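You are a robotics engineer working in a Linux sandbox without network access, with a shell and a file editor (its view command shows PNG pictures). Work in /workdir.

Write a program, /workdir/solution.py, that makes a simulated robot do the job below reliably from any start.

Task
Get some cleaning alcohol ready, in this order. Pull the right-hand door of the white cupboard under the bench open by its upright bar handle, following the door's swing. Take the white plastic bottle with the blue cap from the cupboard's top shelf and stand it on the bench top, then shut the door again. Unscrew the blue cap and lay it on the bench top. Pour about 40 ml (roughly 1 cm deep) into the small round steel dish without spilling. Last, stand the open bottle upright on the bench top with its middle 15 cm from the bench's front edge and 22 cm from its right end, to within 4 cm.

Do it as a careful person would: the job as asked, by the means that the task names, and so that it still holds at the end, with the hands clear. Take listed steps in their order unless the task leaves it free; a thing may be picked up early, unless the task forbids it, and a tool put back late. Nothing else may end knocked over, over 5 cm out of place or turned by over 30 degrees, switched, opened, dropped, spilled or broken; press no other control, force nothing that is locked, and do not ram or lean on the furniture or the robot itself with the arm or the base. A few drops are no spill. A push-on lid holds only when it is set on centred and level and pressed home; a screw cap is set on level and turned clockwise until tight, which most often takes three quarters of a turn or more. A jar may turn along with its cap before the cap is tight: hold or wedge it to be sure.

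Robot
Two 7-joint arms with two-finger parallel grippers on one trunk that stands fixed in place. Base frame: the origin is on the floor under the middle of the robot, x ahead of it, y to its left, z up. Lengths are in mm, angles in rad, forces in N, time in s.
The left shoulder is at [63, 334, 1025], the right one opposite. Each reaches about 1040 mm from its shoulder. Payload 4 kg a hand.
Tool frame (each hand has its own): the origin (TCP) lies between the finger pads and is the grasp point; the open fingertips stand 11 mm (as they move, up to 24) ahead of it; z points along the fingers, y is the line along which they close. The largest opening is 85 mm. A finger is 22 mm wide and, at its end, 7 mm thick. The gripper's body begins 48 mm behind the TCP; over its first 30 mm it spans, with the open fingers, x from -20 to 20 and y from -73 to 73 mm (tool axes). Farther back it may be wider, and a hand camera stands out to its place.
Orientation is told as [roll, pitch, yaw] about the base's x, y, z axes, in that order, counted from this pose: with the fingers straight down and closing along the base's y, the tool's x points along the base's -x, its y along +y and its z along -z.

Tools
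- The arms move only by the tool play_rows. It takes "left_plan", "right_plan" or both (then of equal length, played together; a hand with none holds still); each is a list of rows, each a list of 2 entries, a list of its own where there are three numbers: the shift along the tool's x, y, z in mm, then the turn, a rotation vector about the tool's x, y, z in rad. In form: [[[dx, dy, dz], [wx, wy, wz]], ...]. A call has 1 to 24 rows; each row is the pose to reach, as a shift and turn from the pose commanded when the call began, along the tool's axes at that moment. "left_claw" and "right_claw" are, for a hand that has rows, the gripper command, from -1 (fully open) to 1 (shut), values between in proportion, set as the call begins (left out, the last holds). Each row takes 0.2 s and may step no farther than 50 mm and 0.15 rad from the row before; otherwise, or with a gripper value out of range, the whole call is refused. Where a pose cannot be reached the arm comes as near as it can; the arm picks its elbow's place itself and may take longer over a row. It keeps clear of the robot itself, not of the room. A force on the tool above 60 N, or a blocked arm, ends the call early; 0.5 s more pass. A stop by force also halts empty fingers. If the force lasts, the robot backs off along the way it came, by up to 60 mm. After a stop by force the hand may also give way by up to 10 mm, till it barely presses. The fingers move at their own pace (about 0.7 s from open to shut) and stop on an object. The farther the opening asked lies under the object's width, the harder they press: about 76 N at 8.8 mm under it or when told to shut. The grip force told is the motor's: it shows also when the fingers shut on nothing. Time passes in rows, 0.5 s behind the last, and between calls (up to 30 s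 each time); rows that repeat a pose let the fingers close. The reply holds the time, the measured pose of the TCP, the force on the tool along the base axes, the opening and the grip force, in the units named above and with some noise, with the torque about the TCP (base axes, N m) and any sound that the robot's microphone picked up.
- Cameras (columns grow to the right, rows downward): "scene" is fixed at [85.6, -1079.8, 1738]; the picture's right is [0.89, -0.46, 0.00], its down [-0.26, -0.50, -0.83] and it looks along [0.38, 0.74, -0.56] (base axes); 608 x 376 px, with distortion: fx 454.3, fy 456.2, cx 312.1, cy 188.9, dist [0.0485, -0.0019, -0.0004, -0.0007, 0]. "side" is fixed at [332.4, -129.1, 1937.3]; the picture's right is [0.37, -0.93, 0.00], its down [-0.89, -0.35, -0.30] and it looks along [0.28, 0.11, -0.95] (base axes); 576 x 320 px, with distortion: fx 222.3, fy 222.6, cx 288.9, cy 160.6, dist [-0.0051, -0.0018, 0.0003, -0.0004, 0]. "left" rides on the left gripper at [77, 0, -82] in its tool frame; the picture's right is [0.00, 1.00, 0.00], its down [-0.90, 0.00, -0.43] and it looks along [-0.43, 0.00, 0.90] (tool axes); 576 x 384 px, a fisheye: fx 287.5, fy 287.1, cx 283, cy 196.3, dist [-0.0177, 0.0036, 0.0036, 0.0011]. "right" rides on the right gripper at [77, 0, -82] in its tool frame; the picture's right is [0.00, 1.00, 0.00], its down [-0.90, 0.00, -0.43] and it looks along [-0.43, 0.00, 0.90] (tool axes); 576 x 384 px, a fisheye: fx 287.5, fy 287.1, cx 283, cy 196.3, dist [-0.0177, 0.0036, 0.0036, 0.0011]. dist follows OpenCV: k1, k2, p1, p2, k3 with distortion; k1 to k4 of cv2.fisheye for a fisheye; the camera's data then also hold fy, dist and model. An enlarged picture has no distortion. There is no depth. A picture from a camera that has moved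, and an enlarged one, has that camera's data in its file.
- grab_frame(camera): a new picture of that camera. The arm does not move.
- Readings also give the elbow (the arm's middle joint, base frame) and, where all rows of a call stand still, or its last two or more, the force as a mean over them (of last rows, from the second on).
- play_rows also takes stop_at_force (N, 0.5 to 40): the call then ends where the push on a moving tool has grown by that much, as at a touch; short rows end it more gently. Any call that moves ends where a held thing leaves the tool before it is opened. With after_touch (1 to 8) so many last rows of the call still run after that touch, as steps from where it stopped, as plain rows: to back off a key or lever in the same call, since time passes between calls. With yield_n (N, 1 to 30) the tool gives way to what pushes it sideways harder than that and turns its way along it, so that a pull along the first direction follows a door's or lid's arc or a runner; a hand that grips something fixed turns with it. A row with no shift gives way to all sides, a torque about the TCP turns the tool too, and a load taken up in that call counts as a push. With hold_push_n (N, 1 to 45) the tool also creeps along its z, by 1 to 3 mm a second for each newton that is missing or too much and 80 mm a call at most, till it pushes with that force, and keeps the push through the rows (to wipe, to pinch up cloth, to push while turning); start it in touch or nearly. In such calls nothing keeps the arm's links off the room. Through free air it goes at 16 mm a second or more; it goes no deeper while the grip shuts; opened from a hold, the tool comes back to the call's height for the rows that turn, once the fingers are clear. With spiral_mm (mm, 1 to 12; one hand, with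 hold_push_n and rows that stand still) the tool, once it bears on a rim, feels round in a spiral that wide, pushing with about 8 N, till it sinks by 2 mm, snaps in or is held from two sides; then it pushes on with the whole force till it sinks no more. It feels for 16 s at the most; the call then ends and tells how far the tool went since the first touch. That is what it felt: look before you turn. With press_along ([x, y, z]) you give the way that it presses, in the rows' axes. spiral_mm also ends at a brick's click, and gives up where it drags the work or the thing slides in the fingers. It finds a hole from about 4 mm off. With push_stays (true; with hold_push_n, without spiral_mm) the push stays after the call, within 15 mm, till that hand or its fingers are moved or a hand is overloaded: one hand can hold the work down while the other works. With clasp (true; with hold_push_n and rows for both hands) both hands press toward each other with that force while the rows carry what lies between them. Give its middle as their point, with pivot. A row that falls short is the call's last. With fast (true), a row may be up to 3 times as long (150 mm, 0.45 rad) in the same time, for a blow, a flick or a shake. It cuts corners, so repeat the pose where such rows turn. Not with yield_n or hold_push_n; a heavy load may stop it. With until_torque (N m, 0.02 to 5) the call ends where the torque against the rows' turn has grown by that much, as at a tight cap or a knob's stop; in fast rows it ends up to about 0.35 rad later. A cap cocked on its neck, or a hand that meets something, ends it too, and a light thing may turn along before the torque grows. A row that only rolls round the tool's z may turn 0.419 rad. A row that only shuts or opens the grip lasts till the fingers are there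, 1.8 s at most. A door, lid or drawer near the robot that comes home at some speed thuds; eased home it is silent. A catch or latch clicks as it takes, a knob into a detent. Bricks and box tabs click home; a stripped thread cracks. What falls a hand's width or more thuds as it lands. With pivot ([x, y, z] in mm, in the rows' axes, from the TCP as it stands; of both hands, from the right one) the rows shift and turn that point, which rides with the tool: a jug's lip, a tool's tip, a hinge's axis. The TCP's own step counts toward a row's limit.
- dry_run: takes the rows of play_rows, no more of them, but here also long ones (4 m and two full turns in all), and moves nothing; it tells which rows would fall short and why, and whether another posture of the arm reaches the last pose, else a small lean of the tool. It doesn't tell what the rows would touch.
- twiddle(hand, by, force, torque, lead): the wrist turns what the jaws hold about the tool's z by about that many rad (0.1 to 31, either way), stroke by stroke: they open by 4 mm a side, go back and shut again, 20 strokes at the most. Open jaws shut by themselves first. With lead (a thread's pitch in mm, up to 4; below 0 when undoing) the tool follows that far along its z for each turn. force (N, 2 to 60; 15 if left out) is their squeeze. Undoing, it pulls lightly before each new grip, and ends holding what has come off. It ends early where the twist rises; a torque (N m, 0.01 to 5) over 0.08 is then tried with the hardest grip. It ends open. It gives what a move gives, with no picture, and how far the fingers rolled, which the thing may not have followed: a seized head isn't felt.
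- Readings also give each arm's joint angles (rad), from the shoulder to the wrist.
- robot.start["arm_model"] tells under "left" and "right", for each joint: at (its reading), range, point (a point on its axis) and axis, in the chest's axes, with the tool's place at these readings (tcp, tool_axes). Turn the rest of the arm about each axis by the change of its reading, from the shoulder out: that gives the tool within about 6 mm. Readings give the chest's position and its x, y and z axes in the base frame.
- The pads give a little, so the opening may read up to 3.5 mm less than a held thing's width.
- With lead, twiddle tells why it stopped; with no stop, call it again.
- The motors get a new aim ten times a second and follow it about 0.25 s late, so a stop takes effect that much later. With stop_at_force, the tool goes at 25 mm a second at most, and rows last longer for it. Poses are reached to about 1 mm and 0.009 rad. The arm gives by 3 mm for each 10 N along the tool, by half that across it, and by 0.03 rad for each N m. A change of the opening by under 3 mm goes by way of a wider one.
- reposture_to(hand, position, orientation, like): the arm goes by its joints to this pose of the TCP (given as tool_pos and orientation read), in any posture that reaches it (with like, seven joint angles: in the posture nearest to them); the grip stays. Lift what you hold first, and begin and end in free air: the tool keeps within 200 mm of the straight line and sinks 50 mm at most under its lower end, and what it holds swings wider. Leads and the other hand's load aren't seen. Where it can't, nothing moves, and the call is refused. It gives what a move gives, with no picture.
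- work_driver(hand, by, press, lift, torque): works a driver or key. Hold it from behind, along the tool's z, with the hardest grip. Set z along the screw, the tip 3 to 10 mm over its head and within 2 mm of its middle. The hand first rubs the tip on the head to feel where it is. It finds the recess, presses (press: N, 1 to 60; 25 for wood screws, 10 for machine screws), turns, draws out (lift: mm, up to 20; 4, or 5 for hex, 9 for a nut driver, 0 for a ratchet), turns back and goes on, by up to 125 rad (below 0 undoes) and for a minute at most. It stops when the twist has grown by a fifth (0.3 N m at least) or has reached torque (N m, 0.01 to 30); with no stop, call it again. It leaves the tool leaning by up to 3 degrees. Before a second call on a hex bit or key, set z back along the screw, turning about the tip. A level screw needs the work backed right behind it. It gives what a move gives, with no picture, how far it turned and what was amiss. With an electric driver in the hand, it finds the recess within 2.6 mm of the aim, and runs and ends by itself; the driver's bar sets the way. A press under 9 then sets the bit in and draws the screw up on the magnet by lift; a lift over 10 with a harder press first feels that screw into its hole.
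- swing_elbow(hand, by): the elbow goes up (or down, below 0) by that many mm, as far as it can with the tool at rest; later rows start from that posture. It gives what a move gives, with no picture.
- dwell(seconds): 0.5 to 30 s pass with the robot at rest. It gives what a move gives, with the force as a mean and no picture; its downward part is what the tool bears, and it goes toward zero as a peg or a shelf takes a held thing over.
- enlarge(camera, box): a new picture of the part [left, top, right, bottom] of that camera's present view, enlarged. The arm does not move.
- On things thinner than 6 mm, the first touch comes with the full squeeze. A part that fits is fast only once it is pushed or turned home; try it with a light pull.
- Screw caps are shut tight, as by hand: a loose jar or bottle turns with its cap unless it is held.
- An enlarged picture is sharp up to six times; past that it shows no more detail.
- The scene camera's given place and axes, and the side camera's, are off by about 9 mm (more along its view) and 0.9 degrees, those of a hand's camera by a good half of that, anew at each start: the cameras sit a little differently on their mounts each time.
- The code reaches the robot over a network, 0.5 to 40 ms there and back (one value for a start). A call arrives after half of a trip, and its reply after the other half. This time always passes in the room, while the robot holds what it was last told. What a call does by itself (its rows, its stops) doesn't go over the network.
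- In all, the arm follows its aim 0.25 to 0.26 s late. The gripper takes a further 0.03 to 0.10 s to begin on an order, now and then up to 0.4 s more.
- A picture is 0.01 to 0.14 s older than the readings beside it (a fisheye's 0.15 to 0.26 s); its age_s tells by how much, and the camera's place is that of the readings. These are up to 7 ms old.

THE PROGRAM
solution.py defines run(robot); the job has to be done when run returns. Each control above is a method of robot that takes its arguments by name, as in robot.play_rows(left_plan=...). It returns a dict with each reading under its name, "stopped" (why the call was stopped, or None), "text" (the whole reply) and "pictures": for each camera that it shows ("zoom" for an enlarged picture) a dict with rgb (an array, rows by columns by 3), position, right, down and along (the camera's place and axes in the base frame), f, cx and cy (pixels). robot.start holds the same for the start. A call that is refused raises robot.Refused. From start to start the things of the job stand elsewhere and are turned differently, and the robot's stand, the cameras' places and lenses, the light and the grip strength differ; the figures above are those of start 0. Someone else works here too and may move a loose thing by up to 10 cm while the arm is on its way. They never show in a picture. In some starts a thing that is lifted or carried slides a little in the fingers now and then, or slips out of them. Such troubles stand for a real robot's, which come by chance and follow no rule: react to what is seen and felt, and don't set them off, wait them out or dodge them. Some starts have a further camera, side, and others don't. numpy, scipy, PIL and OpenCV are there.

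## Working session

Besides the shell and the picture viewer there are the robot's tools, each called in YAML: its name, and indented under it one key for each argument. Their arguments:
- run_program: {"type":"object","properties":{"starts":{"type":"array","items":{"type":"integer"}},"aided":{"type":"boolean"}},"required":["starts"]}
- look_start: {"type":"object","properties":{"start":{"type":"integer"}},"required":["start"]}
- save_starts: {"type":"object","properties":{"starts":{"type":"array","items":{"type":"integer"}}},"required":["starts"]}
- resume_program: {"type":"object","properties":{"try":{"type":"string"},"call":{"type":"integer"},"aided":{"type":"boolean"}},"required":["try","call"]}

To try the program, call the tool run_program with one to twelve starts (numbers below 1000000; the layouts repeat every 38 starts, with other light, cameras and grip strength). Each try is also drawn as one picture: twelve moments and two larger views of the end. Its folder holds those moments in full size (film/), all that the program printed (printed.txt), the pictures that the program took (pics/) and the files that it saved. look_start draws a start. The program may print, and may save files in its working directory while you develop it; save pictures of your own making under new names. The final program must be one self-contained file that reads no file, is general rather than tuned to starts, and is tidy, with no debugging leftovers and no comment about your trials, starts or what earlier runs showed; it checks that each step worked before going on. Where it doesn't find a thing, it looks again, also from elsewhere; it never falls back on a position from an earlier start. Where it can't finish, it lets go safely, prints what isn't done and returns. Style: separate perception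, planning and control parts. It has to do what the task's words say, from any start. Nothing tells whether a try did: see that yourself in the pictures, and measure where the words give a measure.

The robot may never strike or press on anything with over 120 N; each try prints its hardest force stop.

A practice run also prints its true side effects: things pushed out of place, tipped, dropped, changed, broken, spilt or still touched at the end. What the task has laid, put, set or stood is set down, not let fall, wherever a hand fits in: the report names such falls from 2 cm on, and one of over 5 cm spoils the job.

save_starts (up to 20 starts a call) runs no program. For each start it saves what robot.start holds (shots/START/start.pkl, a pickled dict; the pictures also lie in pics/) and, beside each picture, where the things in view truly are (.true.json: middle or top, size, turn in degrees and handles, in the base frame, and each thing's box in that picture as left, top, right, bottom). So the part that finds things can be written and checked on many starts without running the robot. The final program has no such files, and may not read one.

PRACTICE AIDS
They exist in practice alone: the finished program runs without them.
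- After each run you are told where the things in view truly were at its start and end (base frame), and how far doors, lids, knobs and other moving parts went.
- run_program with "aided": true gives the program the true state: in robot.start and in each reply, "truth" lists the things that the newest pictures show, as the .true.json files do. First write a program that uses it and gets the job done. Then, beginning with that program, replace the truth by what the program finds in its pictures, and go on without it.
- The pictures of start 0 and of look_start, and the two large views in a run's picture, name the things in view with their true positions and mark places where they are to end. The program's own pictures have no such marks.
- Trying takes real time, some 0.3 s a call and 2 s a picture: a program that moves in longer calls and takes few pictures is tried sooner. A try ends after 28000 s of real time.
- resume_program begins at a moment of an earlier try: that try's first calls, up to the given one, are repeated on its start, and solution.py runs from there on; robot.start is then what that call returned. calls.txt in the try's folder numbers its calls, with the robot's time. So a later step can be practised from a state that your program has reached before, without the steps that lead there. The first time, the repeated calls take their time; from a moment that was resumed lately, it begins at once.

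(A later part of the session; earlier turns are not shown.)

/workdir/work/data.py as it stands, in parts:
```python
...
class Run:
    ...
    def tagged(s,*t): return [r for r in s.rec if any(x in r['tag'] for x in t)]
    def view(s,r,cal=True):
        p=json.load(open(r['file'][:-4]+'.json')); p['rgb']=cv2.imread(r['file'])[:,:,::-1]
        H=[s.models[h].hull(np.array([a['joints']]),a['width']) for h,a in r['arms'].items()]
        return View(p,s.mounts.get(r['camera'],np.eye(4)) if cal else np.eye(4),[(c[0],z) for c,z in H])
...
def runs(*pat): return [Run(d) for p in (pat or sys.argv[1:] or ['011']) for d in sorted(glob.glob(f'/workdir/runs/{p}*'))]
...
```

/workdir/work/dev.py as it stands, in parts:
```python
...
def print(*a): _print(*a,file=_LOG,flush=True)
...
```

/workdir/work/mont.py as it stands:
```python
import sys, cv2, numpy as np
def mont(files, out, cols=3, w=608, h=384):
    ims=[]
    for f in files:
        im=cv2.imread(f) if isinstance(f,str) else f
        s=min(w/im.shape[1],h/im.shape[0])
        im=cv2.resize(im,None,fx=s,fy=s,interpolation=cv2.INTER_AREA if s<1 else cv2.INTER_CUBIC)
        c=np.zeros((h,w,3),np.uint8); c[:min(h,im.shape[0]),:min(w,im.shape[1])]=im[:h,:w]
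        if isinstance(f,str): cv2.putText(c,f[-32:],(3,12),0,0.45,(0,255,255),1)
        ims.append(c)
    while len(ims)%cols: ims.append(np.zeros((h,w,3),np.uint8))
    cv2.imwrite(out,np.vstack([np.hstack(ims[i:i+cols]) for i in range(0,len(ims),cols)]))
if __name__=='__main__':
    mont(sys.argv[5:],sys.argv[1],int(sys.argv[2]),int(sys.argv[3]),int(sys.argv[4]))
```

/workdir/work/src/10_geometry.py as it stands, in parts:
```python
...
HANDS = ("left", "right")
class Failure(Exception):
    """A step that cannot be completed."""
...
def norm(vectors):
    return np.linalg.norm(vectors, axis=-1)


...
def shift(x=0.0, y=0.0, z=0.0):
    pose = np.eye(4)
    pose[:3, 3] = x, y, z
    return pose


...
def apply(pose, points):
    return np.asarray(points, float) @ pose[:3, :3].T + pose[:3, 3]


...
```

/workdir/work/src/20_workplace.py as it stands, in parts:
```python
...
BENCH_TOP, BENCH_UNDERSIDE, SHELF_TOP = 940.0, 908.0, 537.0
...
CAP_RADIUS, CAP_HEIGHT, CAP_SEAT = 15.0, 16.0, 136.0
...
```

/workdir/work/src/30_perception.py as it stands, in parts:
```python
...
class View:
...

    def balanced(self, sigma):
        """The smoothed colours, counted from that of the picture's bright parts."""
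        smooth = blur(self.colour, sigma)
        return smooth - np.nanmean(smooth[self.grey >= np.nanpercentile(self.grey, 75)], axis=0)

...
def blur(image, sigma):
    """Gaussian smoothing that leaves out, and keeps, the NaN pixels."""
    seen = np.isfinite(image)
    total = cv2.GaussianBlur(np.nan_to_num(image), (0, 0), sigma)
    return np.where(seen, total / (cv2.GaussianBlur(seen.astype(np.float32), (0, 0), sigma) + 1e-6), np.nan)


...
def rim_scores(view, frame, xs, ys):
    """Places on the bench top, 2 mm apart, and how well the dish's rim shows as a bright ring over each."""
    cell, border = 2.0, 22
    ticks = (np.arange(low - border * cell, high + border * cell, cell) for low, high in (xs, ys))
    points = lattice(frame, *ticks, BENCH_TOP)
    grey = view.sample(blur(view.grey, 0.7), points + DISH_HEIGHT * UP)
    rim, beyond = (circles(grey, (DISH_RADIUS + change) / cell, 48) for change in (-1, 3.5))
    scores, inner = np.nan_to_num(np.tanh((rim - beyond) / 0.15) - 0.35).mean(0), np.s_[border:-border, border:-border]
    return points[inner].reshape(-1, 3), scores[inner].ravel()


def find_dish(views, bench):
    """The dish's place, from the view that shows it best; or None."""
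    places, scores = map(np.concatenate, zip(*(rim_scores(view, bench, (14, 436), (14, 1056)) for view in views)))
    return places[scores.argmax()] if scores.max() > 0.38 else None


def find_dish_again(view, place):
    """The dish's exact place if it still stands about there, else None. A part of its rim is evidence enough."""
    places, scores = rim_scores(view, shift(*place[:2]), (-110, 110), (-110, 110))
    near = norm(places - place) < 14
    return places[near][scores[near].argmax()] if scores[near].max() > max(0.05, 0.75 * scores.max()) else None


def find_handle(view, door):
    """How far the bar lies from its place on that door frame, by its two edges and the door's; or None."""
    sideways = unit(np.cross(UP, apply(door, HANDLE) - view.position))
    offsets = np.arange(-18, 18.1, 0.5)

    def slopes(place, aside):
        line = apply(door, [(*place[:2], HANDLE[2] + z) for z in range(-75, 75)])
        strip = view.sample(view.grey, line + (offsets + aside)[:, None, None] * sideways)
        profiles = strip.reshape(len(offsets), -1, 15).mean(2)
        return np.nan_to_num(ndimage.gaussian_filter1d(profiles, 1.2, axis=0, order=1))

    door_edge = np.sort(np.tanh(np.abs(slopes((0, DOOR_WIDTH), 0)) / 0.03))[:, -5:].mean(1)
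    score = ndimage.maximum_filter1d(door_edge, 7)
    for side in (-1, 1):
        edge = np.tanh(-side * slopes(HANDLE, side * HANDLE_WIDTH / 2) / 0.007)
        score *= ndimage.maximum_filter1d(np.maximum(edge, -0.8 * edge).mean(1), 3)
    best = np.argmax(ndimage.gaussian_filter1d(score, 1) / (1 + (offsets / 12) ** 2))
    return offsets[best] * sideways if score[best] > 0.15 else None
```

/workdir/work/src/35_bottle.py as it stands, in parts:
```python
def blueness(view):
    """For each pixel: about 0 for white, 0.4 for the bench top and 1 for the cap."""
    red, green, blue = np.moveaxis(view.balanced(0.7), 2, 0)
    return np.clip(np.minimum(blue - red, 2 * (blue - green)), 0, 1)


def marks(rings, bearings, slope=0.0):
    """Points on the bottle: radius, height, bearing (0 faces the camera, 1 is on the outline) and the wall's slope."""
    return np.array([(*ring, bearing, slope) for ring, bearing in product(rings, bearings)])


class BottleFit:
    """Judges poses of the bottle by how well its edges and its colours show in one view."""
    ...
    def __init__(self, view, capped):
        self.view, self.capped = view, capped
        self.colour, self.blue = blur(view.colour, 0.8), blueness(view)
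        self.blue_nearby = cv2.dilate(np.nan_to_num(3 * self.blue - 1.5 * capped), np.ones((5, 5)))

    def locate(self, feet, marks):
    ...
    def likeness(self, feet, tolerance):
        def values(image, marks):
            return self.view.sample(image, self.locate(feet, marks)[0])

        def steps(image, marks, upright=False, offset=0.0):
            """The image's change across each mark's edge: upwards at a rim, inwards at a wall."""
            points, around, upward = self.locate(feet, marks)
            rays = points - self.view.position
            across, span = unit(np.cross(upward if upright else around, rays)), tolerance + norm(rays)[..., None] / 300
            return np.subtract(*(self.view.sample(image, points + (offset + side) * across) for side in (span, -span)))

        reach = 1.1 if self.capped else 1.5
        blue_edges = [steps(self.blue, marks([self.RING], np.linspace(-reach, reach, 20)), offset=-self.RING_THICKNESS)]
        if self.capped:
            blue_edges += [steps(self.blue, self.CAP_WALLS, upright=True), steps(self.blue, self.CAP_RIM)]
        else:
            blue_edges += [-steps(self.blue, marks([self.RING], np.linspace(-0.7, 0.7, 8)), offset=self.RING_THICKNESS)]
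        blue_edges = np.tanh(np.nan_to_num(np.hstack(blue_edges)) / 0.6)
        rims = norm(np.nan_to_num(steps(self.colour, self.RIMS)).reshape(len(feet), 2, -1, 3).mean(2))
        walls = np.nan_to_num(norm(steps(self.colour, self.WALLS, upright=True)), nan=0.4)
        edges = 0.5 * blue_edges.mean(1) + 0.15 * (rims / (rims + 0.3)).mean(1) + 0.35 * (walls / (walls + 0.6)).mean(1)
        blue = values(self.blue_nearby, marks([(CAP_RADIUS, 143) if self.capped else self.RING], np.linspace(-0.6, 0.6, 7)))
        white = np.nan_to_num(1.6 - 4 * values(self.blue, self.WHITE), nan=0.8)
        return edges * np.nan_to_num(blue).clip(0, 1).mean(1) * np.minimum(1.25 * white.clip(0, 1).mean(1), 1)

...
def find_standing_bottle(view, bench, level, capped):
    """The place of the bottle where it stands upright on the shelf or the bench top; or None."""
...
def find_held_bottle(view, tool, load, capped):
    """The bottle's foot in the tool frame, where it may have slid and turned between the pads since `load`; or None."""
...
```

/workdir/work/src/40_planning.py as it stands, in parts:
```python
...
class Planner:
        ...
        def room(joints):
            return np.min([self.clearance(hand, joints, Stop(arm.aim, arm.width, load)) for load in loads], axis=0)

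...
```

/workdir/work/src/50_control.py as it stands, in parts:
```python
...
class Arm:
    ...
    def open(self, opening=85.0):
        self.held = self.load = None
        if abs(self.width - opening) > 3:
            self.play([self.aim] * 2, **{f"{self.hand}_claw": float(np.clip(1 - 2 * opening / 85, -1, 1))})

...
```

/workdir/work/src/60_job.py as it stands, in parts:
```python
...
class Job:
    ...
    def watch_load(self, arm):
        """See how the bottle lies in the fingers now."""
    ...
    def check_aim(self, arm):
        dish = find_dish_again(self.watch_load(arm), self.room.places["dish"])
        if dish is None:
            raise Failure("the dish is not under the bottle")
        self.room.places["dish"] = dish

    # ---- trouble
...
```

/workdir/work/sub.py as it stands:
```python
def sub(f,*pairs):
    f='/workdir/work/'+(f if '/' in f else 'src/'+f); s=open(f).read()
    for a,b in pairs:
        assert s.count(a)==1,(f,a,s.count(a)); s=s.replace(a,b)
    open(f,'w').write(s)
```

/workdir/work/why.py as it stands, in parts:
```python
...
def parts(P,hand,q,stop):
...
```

View /tmp/m.png

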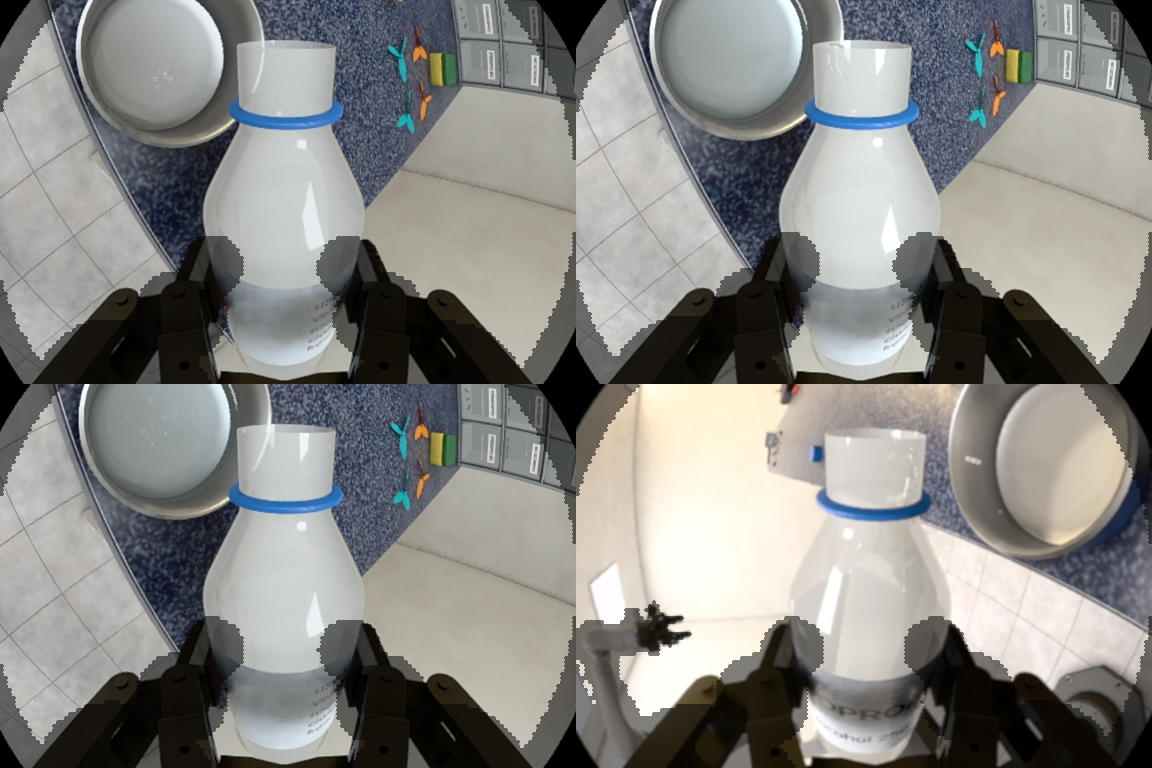

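```bash
cd /workdir; cat > /tmp/e.py <<'E'
exec(open('/workdir/work/sub.py').read())
s=open('/workdir/work/src/30_perception.py').read()
a=s.index('def find_dish_again'); b=s.index('def find_handle')
s=s[:a]+'''def shows_dish(view, place):
    """Whether the dish still stands at that place. A part of its rim is evidence enough, unless it shows better nearby."""
    places, scores = rim_scores(view, shift(*place[:2]), (-110, 110), (-110, 110))
    return scores[norm(places - place) < 12].max() > max(0.02, scores.max() - 0.1)


'''+s[b:]
open('/workdir/work/src/30_perception.py','w').write(s)
sub('30_perception.py',('in (-1, 3.5))','in (-0.5, 3.5))'),('scores.max() > 0.38','scores.max() > 0.41'),
('''    def balanced(self, sigma):
        """The smoothed colours, counted from that of the picture's bright parts."""
        smooth = blur(self.colour, sigma)
        return smooth - np.nanmean(''','''    def balanced(self, sigma, share=1.0):
        """The smoothed colours, less a share of the colour of the picture's bright parts."""
        smooth = blur(self.colour, sigma)
        return smooth - share * np.nanmean('''))
sub('35_bottle.py',('''    red, green, blue = np.moveaxis(view.balanced(0.7), 2, 0)
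''','''    red, green, blue = np.moveaxis(view.balanced(0.7, share=0.45), 2, 0)  # a lamp tints the walls more than the bottle
'''),
('''        self.blue_nearby = cv2.dilate(np.nan_to_num(3 * self.blue - 1.5 * capped), np.ones((5, 5)))
''','''        self.blue_nearby = cv2.dilate(np.nan_to_num(self.blue), np.ones((5, 5)))
'''),
('''        blue = values(self.blue_nearby, marks([(CAP_RADIUS, 143) if self.capped else self.RING], np.linspace(-0.6, 0.6, 7)))
''','''        blue = 3 * values(self.blue_nearby, marks([self.RING], np.linspace(-0.6, 0.6, 7)))
        if self.capped:
            cap = 3 * values(self.blue_nearby, marks([(CAP_RADIUS, 143)], np.linspace(-0.6, 0.6, 7))) - 1.3
            blue = np.where(np.isnan(cap), blue - 1, cap)
'''))
sub('60_job.py',('''        dish = find_dish_again(self.watch_load(arm), self.room.places["dish"])
        if dish is None:
            raise Failure("the dish is not under the bottle")
        self.room.places["dish"] = dish
''','''        if not shows_dish(self.watch_load(arm), self.room.places["dish"]):
            raise Failure("the dish is not under the bottle")
'''))
E
python3 /tmp/e.py; cat > work/t_dish.py <<'E'
exec(open('/workdir/work/data.py').read())
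np.set_printoptions(precision=2)
rng=np.random.default_rng(0); P=[];N=[];nm=[];O=[]
for R in runs():
  rs=[r for r in R.tagged('check_aim','pour') if r['truth'].get('steel dish') and r['truth'].get('alcohol bottle',{}).get('tilt',0)>50]
  for r in rs:
    v=R.view(r); d=np.r_[r['truth']['steel dish']['centre'][:2],940.]
    p,s=rim_scores(v,shift(*d[:2]+rng.normal(0,1,2)),(-110,110),(-110,110)); near=norm(p-d)<12
    P.append((s[near].max(),s[near].max()-s.max())); nm.append((R.name,r['call']))
    a=rng.random()*6.28; off=rng.uniform(20,100)
    if shows_dish(v,d+off*np.array([np.cos(a),np.sin(a),0])): print('false',R.name,r['call'],round(off),r['truth']['alcohol bottle']['tilt'])
  rs=[r for r in R.tagged('view_of','survey')[2:] if r['truth'].get('steel dish') and r['camera'] in HANDS]
  o=[]
  for r in rs[:9]:
    p,s=rim_scores(R.view(r),R.B,(14,436),(14,1056)); d=np.r_[r['truth']['steel dish']['centre'][:2],940.]; near=norm(p-d)<12
    o.append((s[near].max(),s[~near].max()))
  o=np.array(o); O.append((o[:,0].max(),o[-1,0],o[:,1].max()))
print(np.array(O).T)
P=np.array(P); print(np.percentile(P,[0,1,5,50],axis=0).T); print([nm[i] for i in np.argsort(P[:,0])[:3]])
E
cat > work/t_bottle.py <<'E'
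exec(open('/workdir/work/data.py').read())
np.set_printoptions(precision=2)
_se=BottleFit.search; SC=[0,0]
def se(*a,**k): r=_se(*a,**k); SC[:]=r[0].copy(),float(r[1]); return r
BottleFit.search=se
for R in runs():
    H=[];S=[];N=[];nh=0
    for r in R.rec:
        d=r['truth'].get('alcohol bottle'); a=r['arms'].get(r['camera'])
        if a is None: continue
        if r['tag'][-1]=='watch_load' and d and a['load'] and a['width']>45:
            nh+=1
            if d['tilt']>50 and nh%3: continue
            T=np.array(a['pose']); L=find_held_bottle(R.view(r),T,np.array(a['load']),r['capped'])
            e=None if L is None else (apply(T@L,(0,0,74))-d['centre'])@T[:3,:3]
            if e is None or norm(e)>4.5 or SC[1]<.33: print('   held',r['call'],SC[0],round(SC[1],2),e,d['tilt'],flush=True)
            H.append((SC[1],99 if e is None else norm(e)))
        elif (r['tag'][-1]=='see_bottle' or 'EXTRA' in r['tag'][-2:]) and d:
            p=find_standing_bottle(R.view(r),R.B,BENCH_TOP if d['centre'][2]>900 else SHELF_TOP,r['capped'])
            e=norm((apply(R.B,(*SC[0],0))-d['centre'])[:2])
            if p is None or e>5 or SC[1]<.38: print('   stand',r['call'],r['tag'][-2:],r['capped'],round(SC[1],2),e.round(1),flush=True)
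            S.append((SC[1],e))
        elif r['n'] in (4,6,9) and 'survey' in r['tag']:
            n=[]
            for c in (True,False): find_standing_bottle(R.view(r),R.B,BENCH_TOP,c); n.append(SC[1])
            N.append(n)
    H,S=np.array(H),np.array(S)
    print(R.name,'held',len(H),H[:,0].min().round(2),H[:,1].max().round(1),'stand',len(S),S[:,0].min().round(2),S[:,1].max().round(1),'neg',np.max(N,0),flush=True)
E
(python3 work/t_bottle.py 012 > /tmp/tb12.txt 2>&1 &) ; python3 work/t_dish.py 011 012; timeout 450 python3 work/t_bottle.py 011 > /tmp/tb11.txt 2>&1; cat /tmp/tb12.txt /tmp/tb11.txt
```

```text
false 012_start100 324 81 82
false 012_start107 529 55 80
[[0.65 0.64 0.65 0.65 0.65 0.64 0.65 0.65 0.58 0.65 0.65 0.64 0.57 0.65 0.65 0.65 0.65 0.65 0.65 0.65 0.65 0.65 0.65 0.65]
 [0.4  0.48 0.16 0.53 0.2  0.47 0.31 0.   0.4  0.19 0.11 0.08 0.57 0.64 0.65 0.64 0.65 0.64 0.65 0.64 0.65 0.64 0.64 0.64]
 [0.24 0.24 0.23 0.23 0.23 0.24 0.24 0.23 0.24 0.24 0.24 0.27 0.25 0.3  0.26 0.26 0.24 0.26 0.24 0.24 0.29 0.28 0.24 0.25]]
[[0.13 0.14 0.19 0.4 ]
 [0.   0.   0.   0.  ]]
[('012_start107', 538), ('012_start107', 431), ('012_start107', 423)]
012_start100 held 15 0.51 1.3 stand 10 0.54 1.5 neg [0.26 0.31]
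012_start107 held 32 0.47 2.4 stand 14 0.54 2.2 neg [0.18 0.32]
012_start40 held 15 0.52 2.7 stand 10 0.53 1.6 neg [0.21 0.2 ]
012_start42 held 14 0.46 1.8 stand 10 0.47 2.2 neg [0.21 0.23]
012_start46 held 15 0.53 2.0 stand 10 0.49 2.3 neg [0.2  0.23]
012_start77 held 15 0.43 3.6 stand 10 0.48 2.3 neg [0.19 0.22]
012_start79 held 14 0.43 2.2 stand 10 0.46 2.3 neg [0.2  0.22]
012_start83 held 14 0.45 1.8 stand 10 0.5 2.7 neg [0.21 0.24]
012_start85 held 14 0.48 1.2 stand 10 0.5 1.3 neg [0.19 0.22]
   held 414 [0.47 0.28 0.82 3.08] 0.47 [-1.1  -0.05 -4.95] 64
   held 435 [1.09 0.42 0.46 3.3 ] 0.54 [-1.29  0.56 -5.42] 3
   held 439 [1.03 0.77 0.09 3.29] 0.5 [-1.29 -0.56 -5.38] 3
   held 443 [0.27 0.25 0.49 3.04] 0.55 [-0.32 -0.14 -5.22] 57
   held 459 [-2.75  0.92  0.41  4.08] 0.6 [ 2.53  0.01 -4.6 ] 4
012_start87 held 25 0.46 5.6 stand 10 0.51 2.0 neg [0.2  0.23]
011_start39 held 14 0.5 2.3 stand 7 0.52 2.8 neg [0.23 0.27]
011_start40 held 13 0.48 1.7 stand 6 0.6 1.3 neg [0.28 0.34]
011_start41 held 14 0.46 1.3 stand 7 0.54 2.6 neg [0.19 0.24]
011_start42 held 7 0.45 1.7 stand 6 0.57 2.4 neg [0.29 0.43]
011_start44 held 16 0.47 2.0 stand 10 0.52 2.7 neg [0.19 0.36]
011_start45 held 14 0.42 2.1 stand 7 0.4 1.6 neg [0.24 0.27]
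011_start46 held 12 0.49 2.1 stand 7 0.56 2.3 neg [0.21 0.25]
011_start48 held 14 0.43 1.2 stand 7 0.55 1.7 neg [0.26 0.3 ]
011_start62 held 14 0.5 1.3 stand 7 0.57 1.7 neg [0.27 0.32]
011_start64 held 17 0.46 1.9 stand 10 0.51 1.7 neg [0.22 0.26]
011_start65 held 15 0.47 1.4 stand 7 0.54 2.2 neg [0.22 0.26]
011_start75 held 14 0.46 1.3 stand 7 0.58 2.1 neg [0.2  0.35]
```

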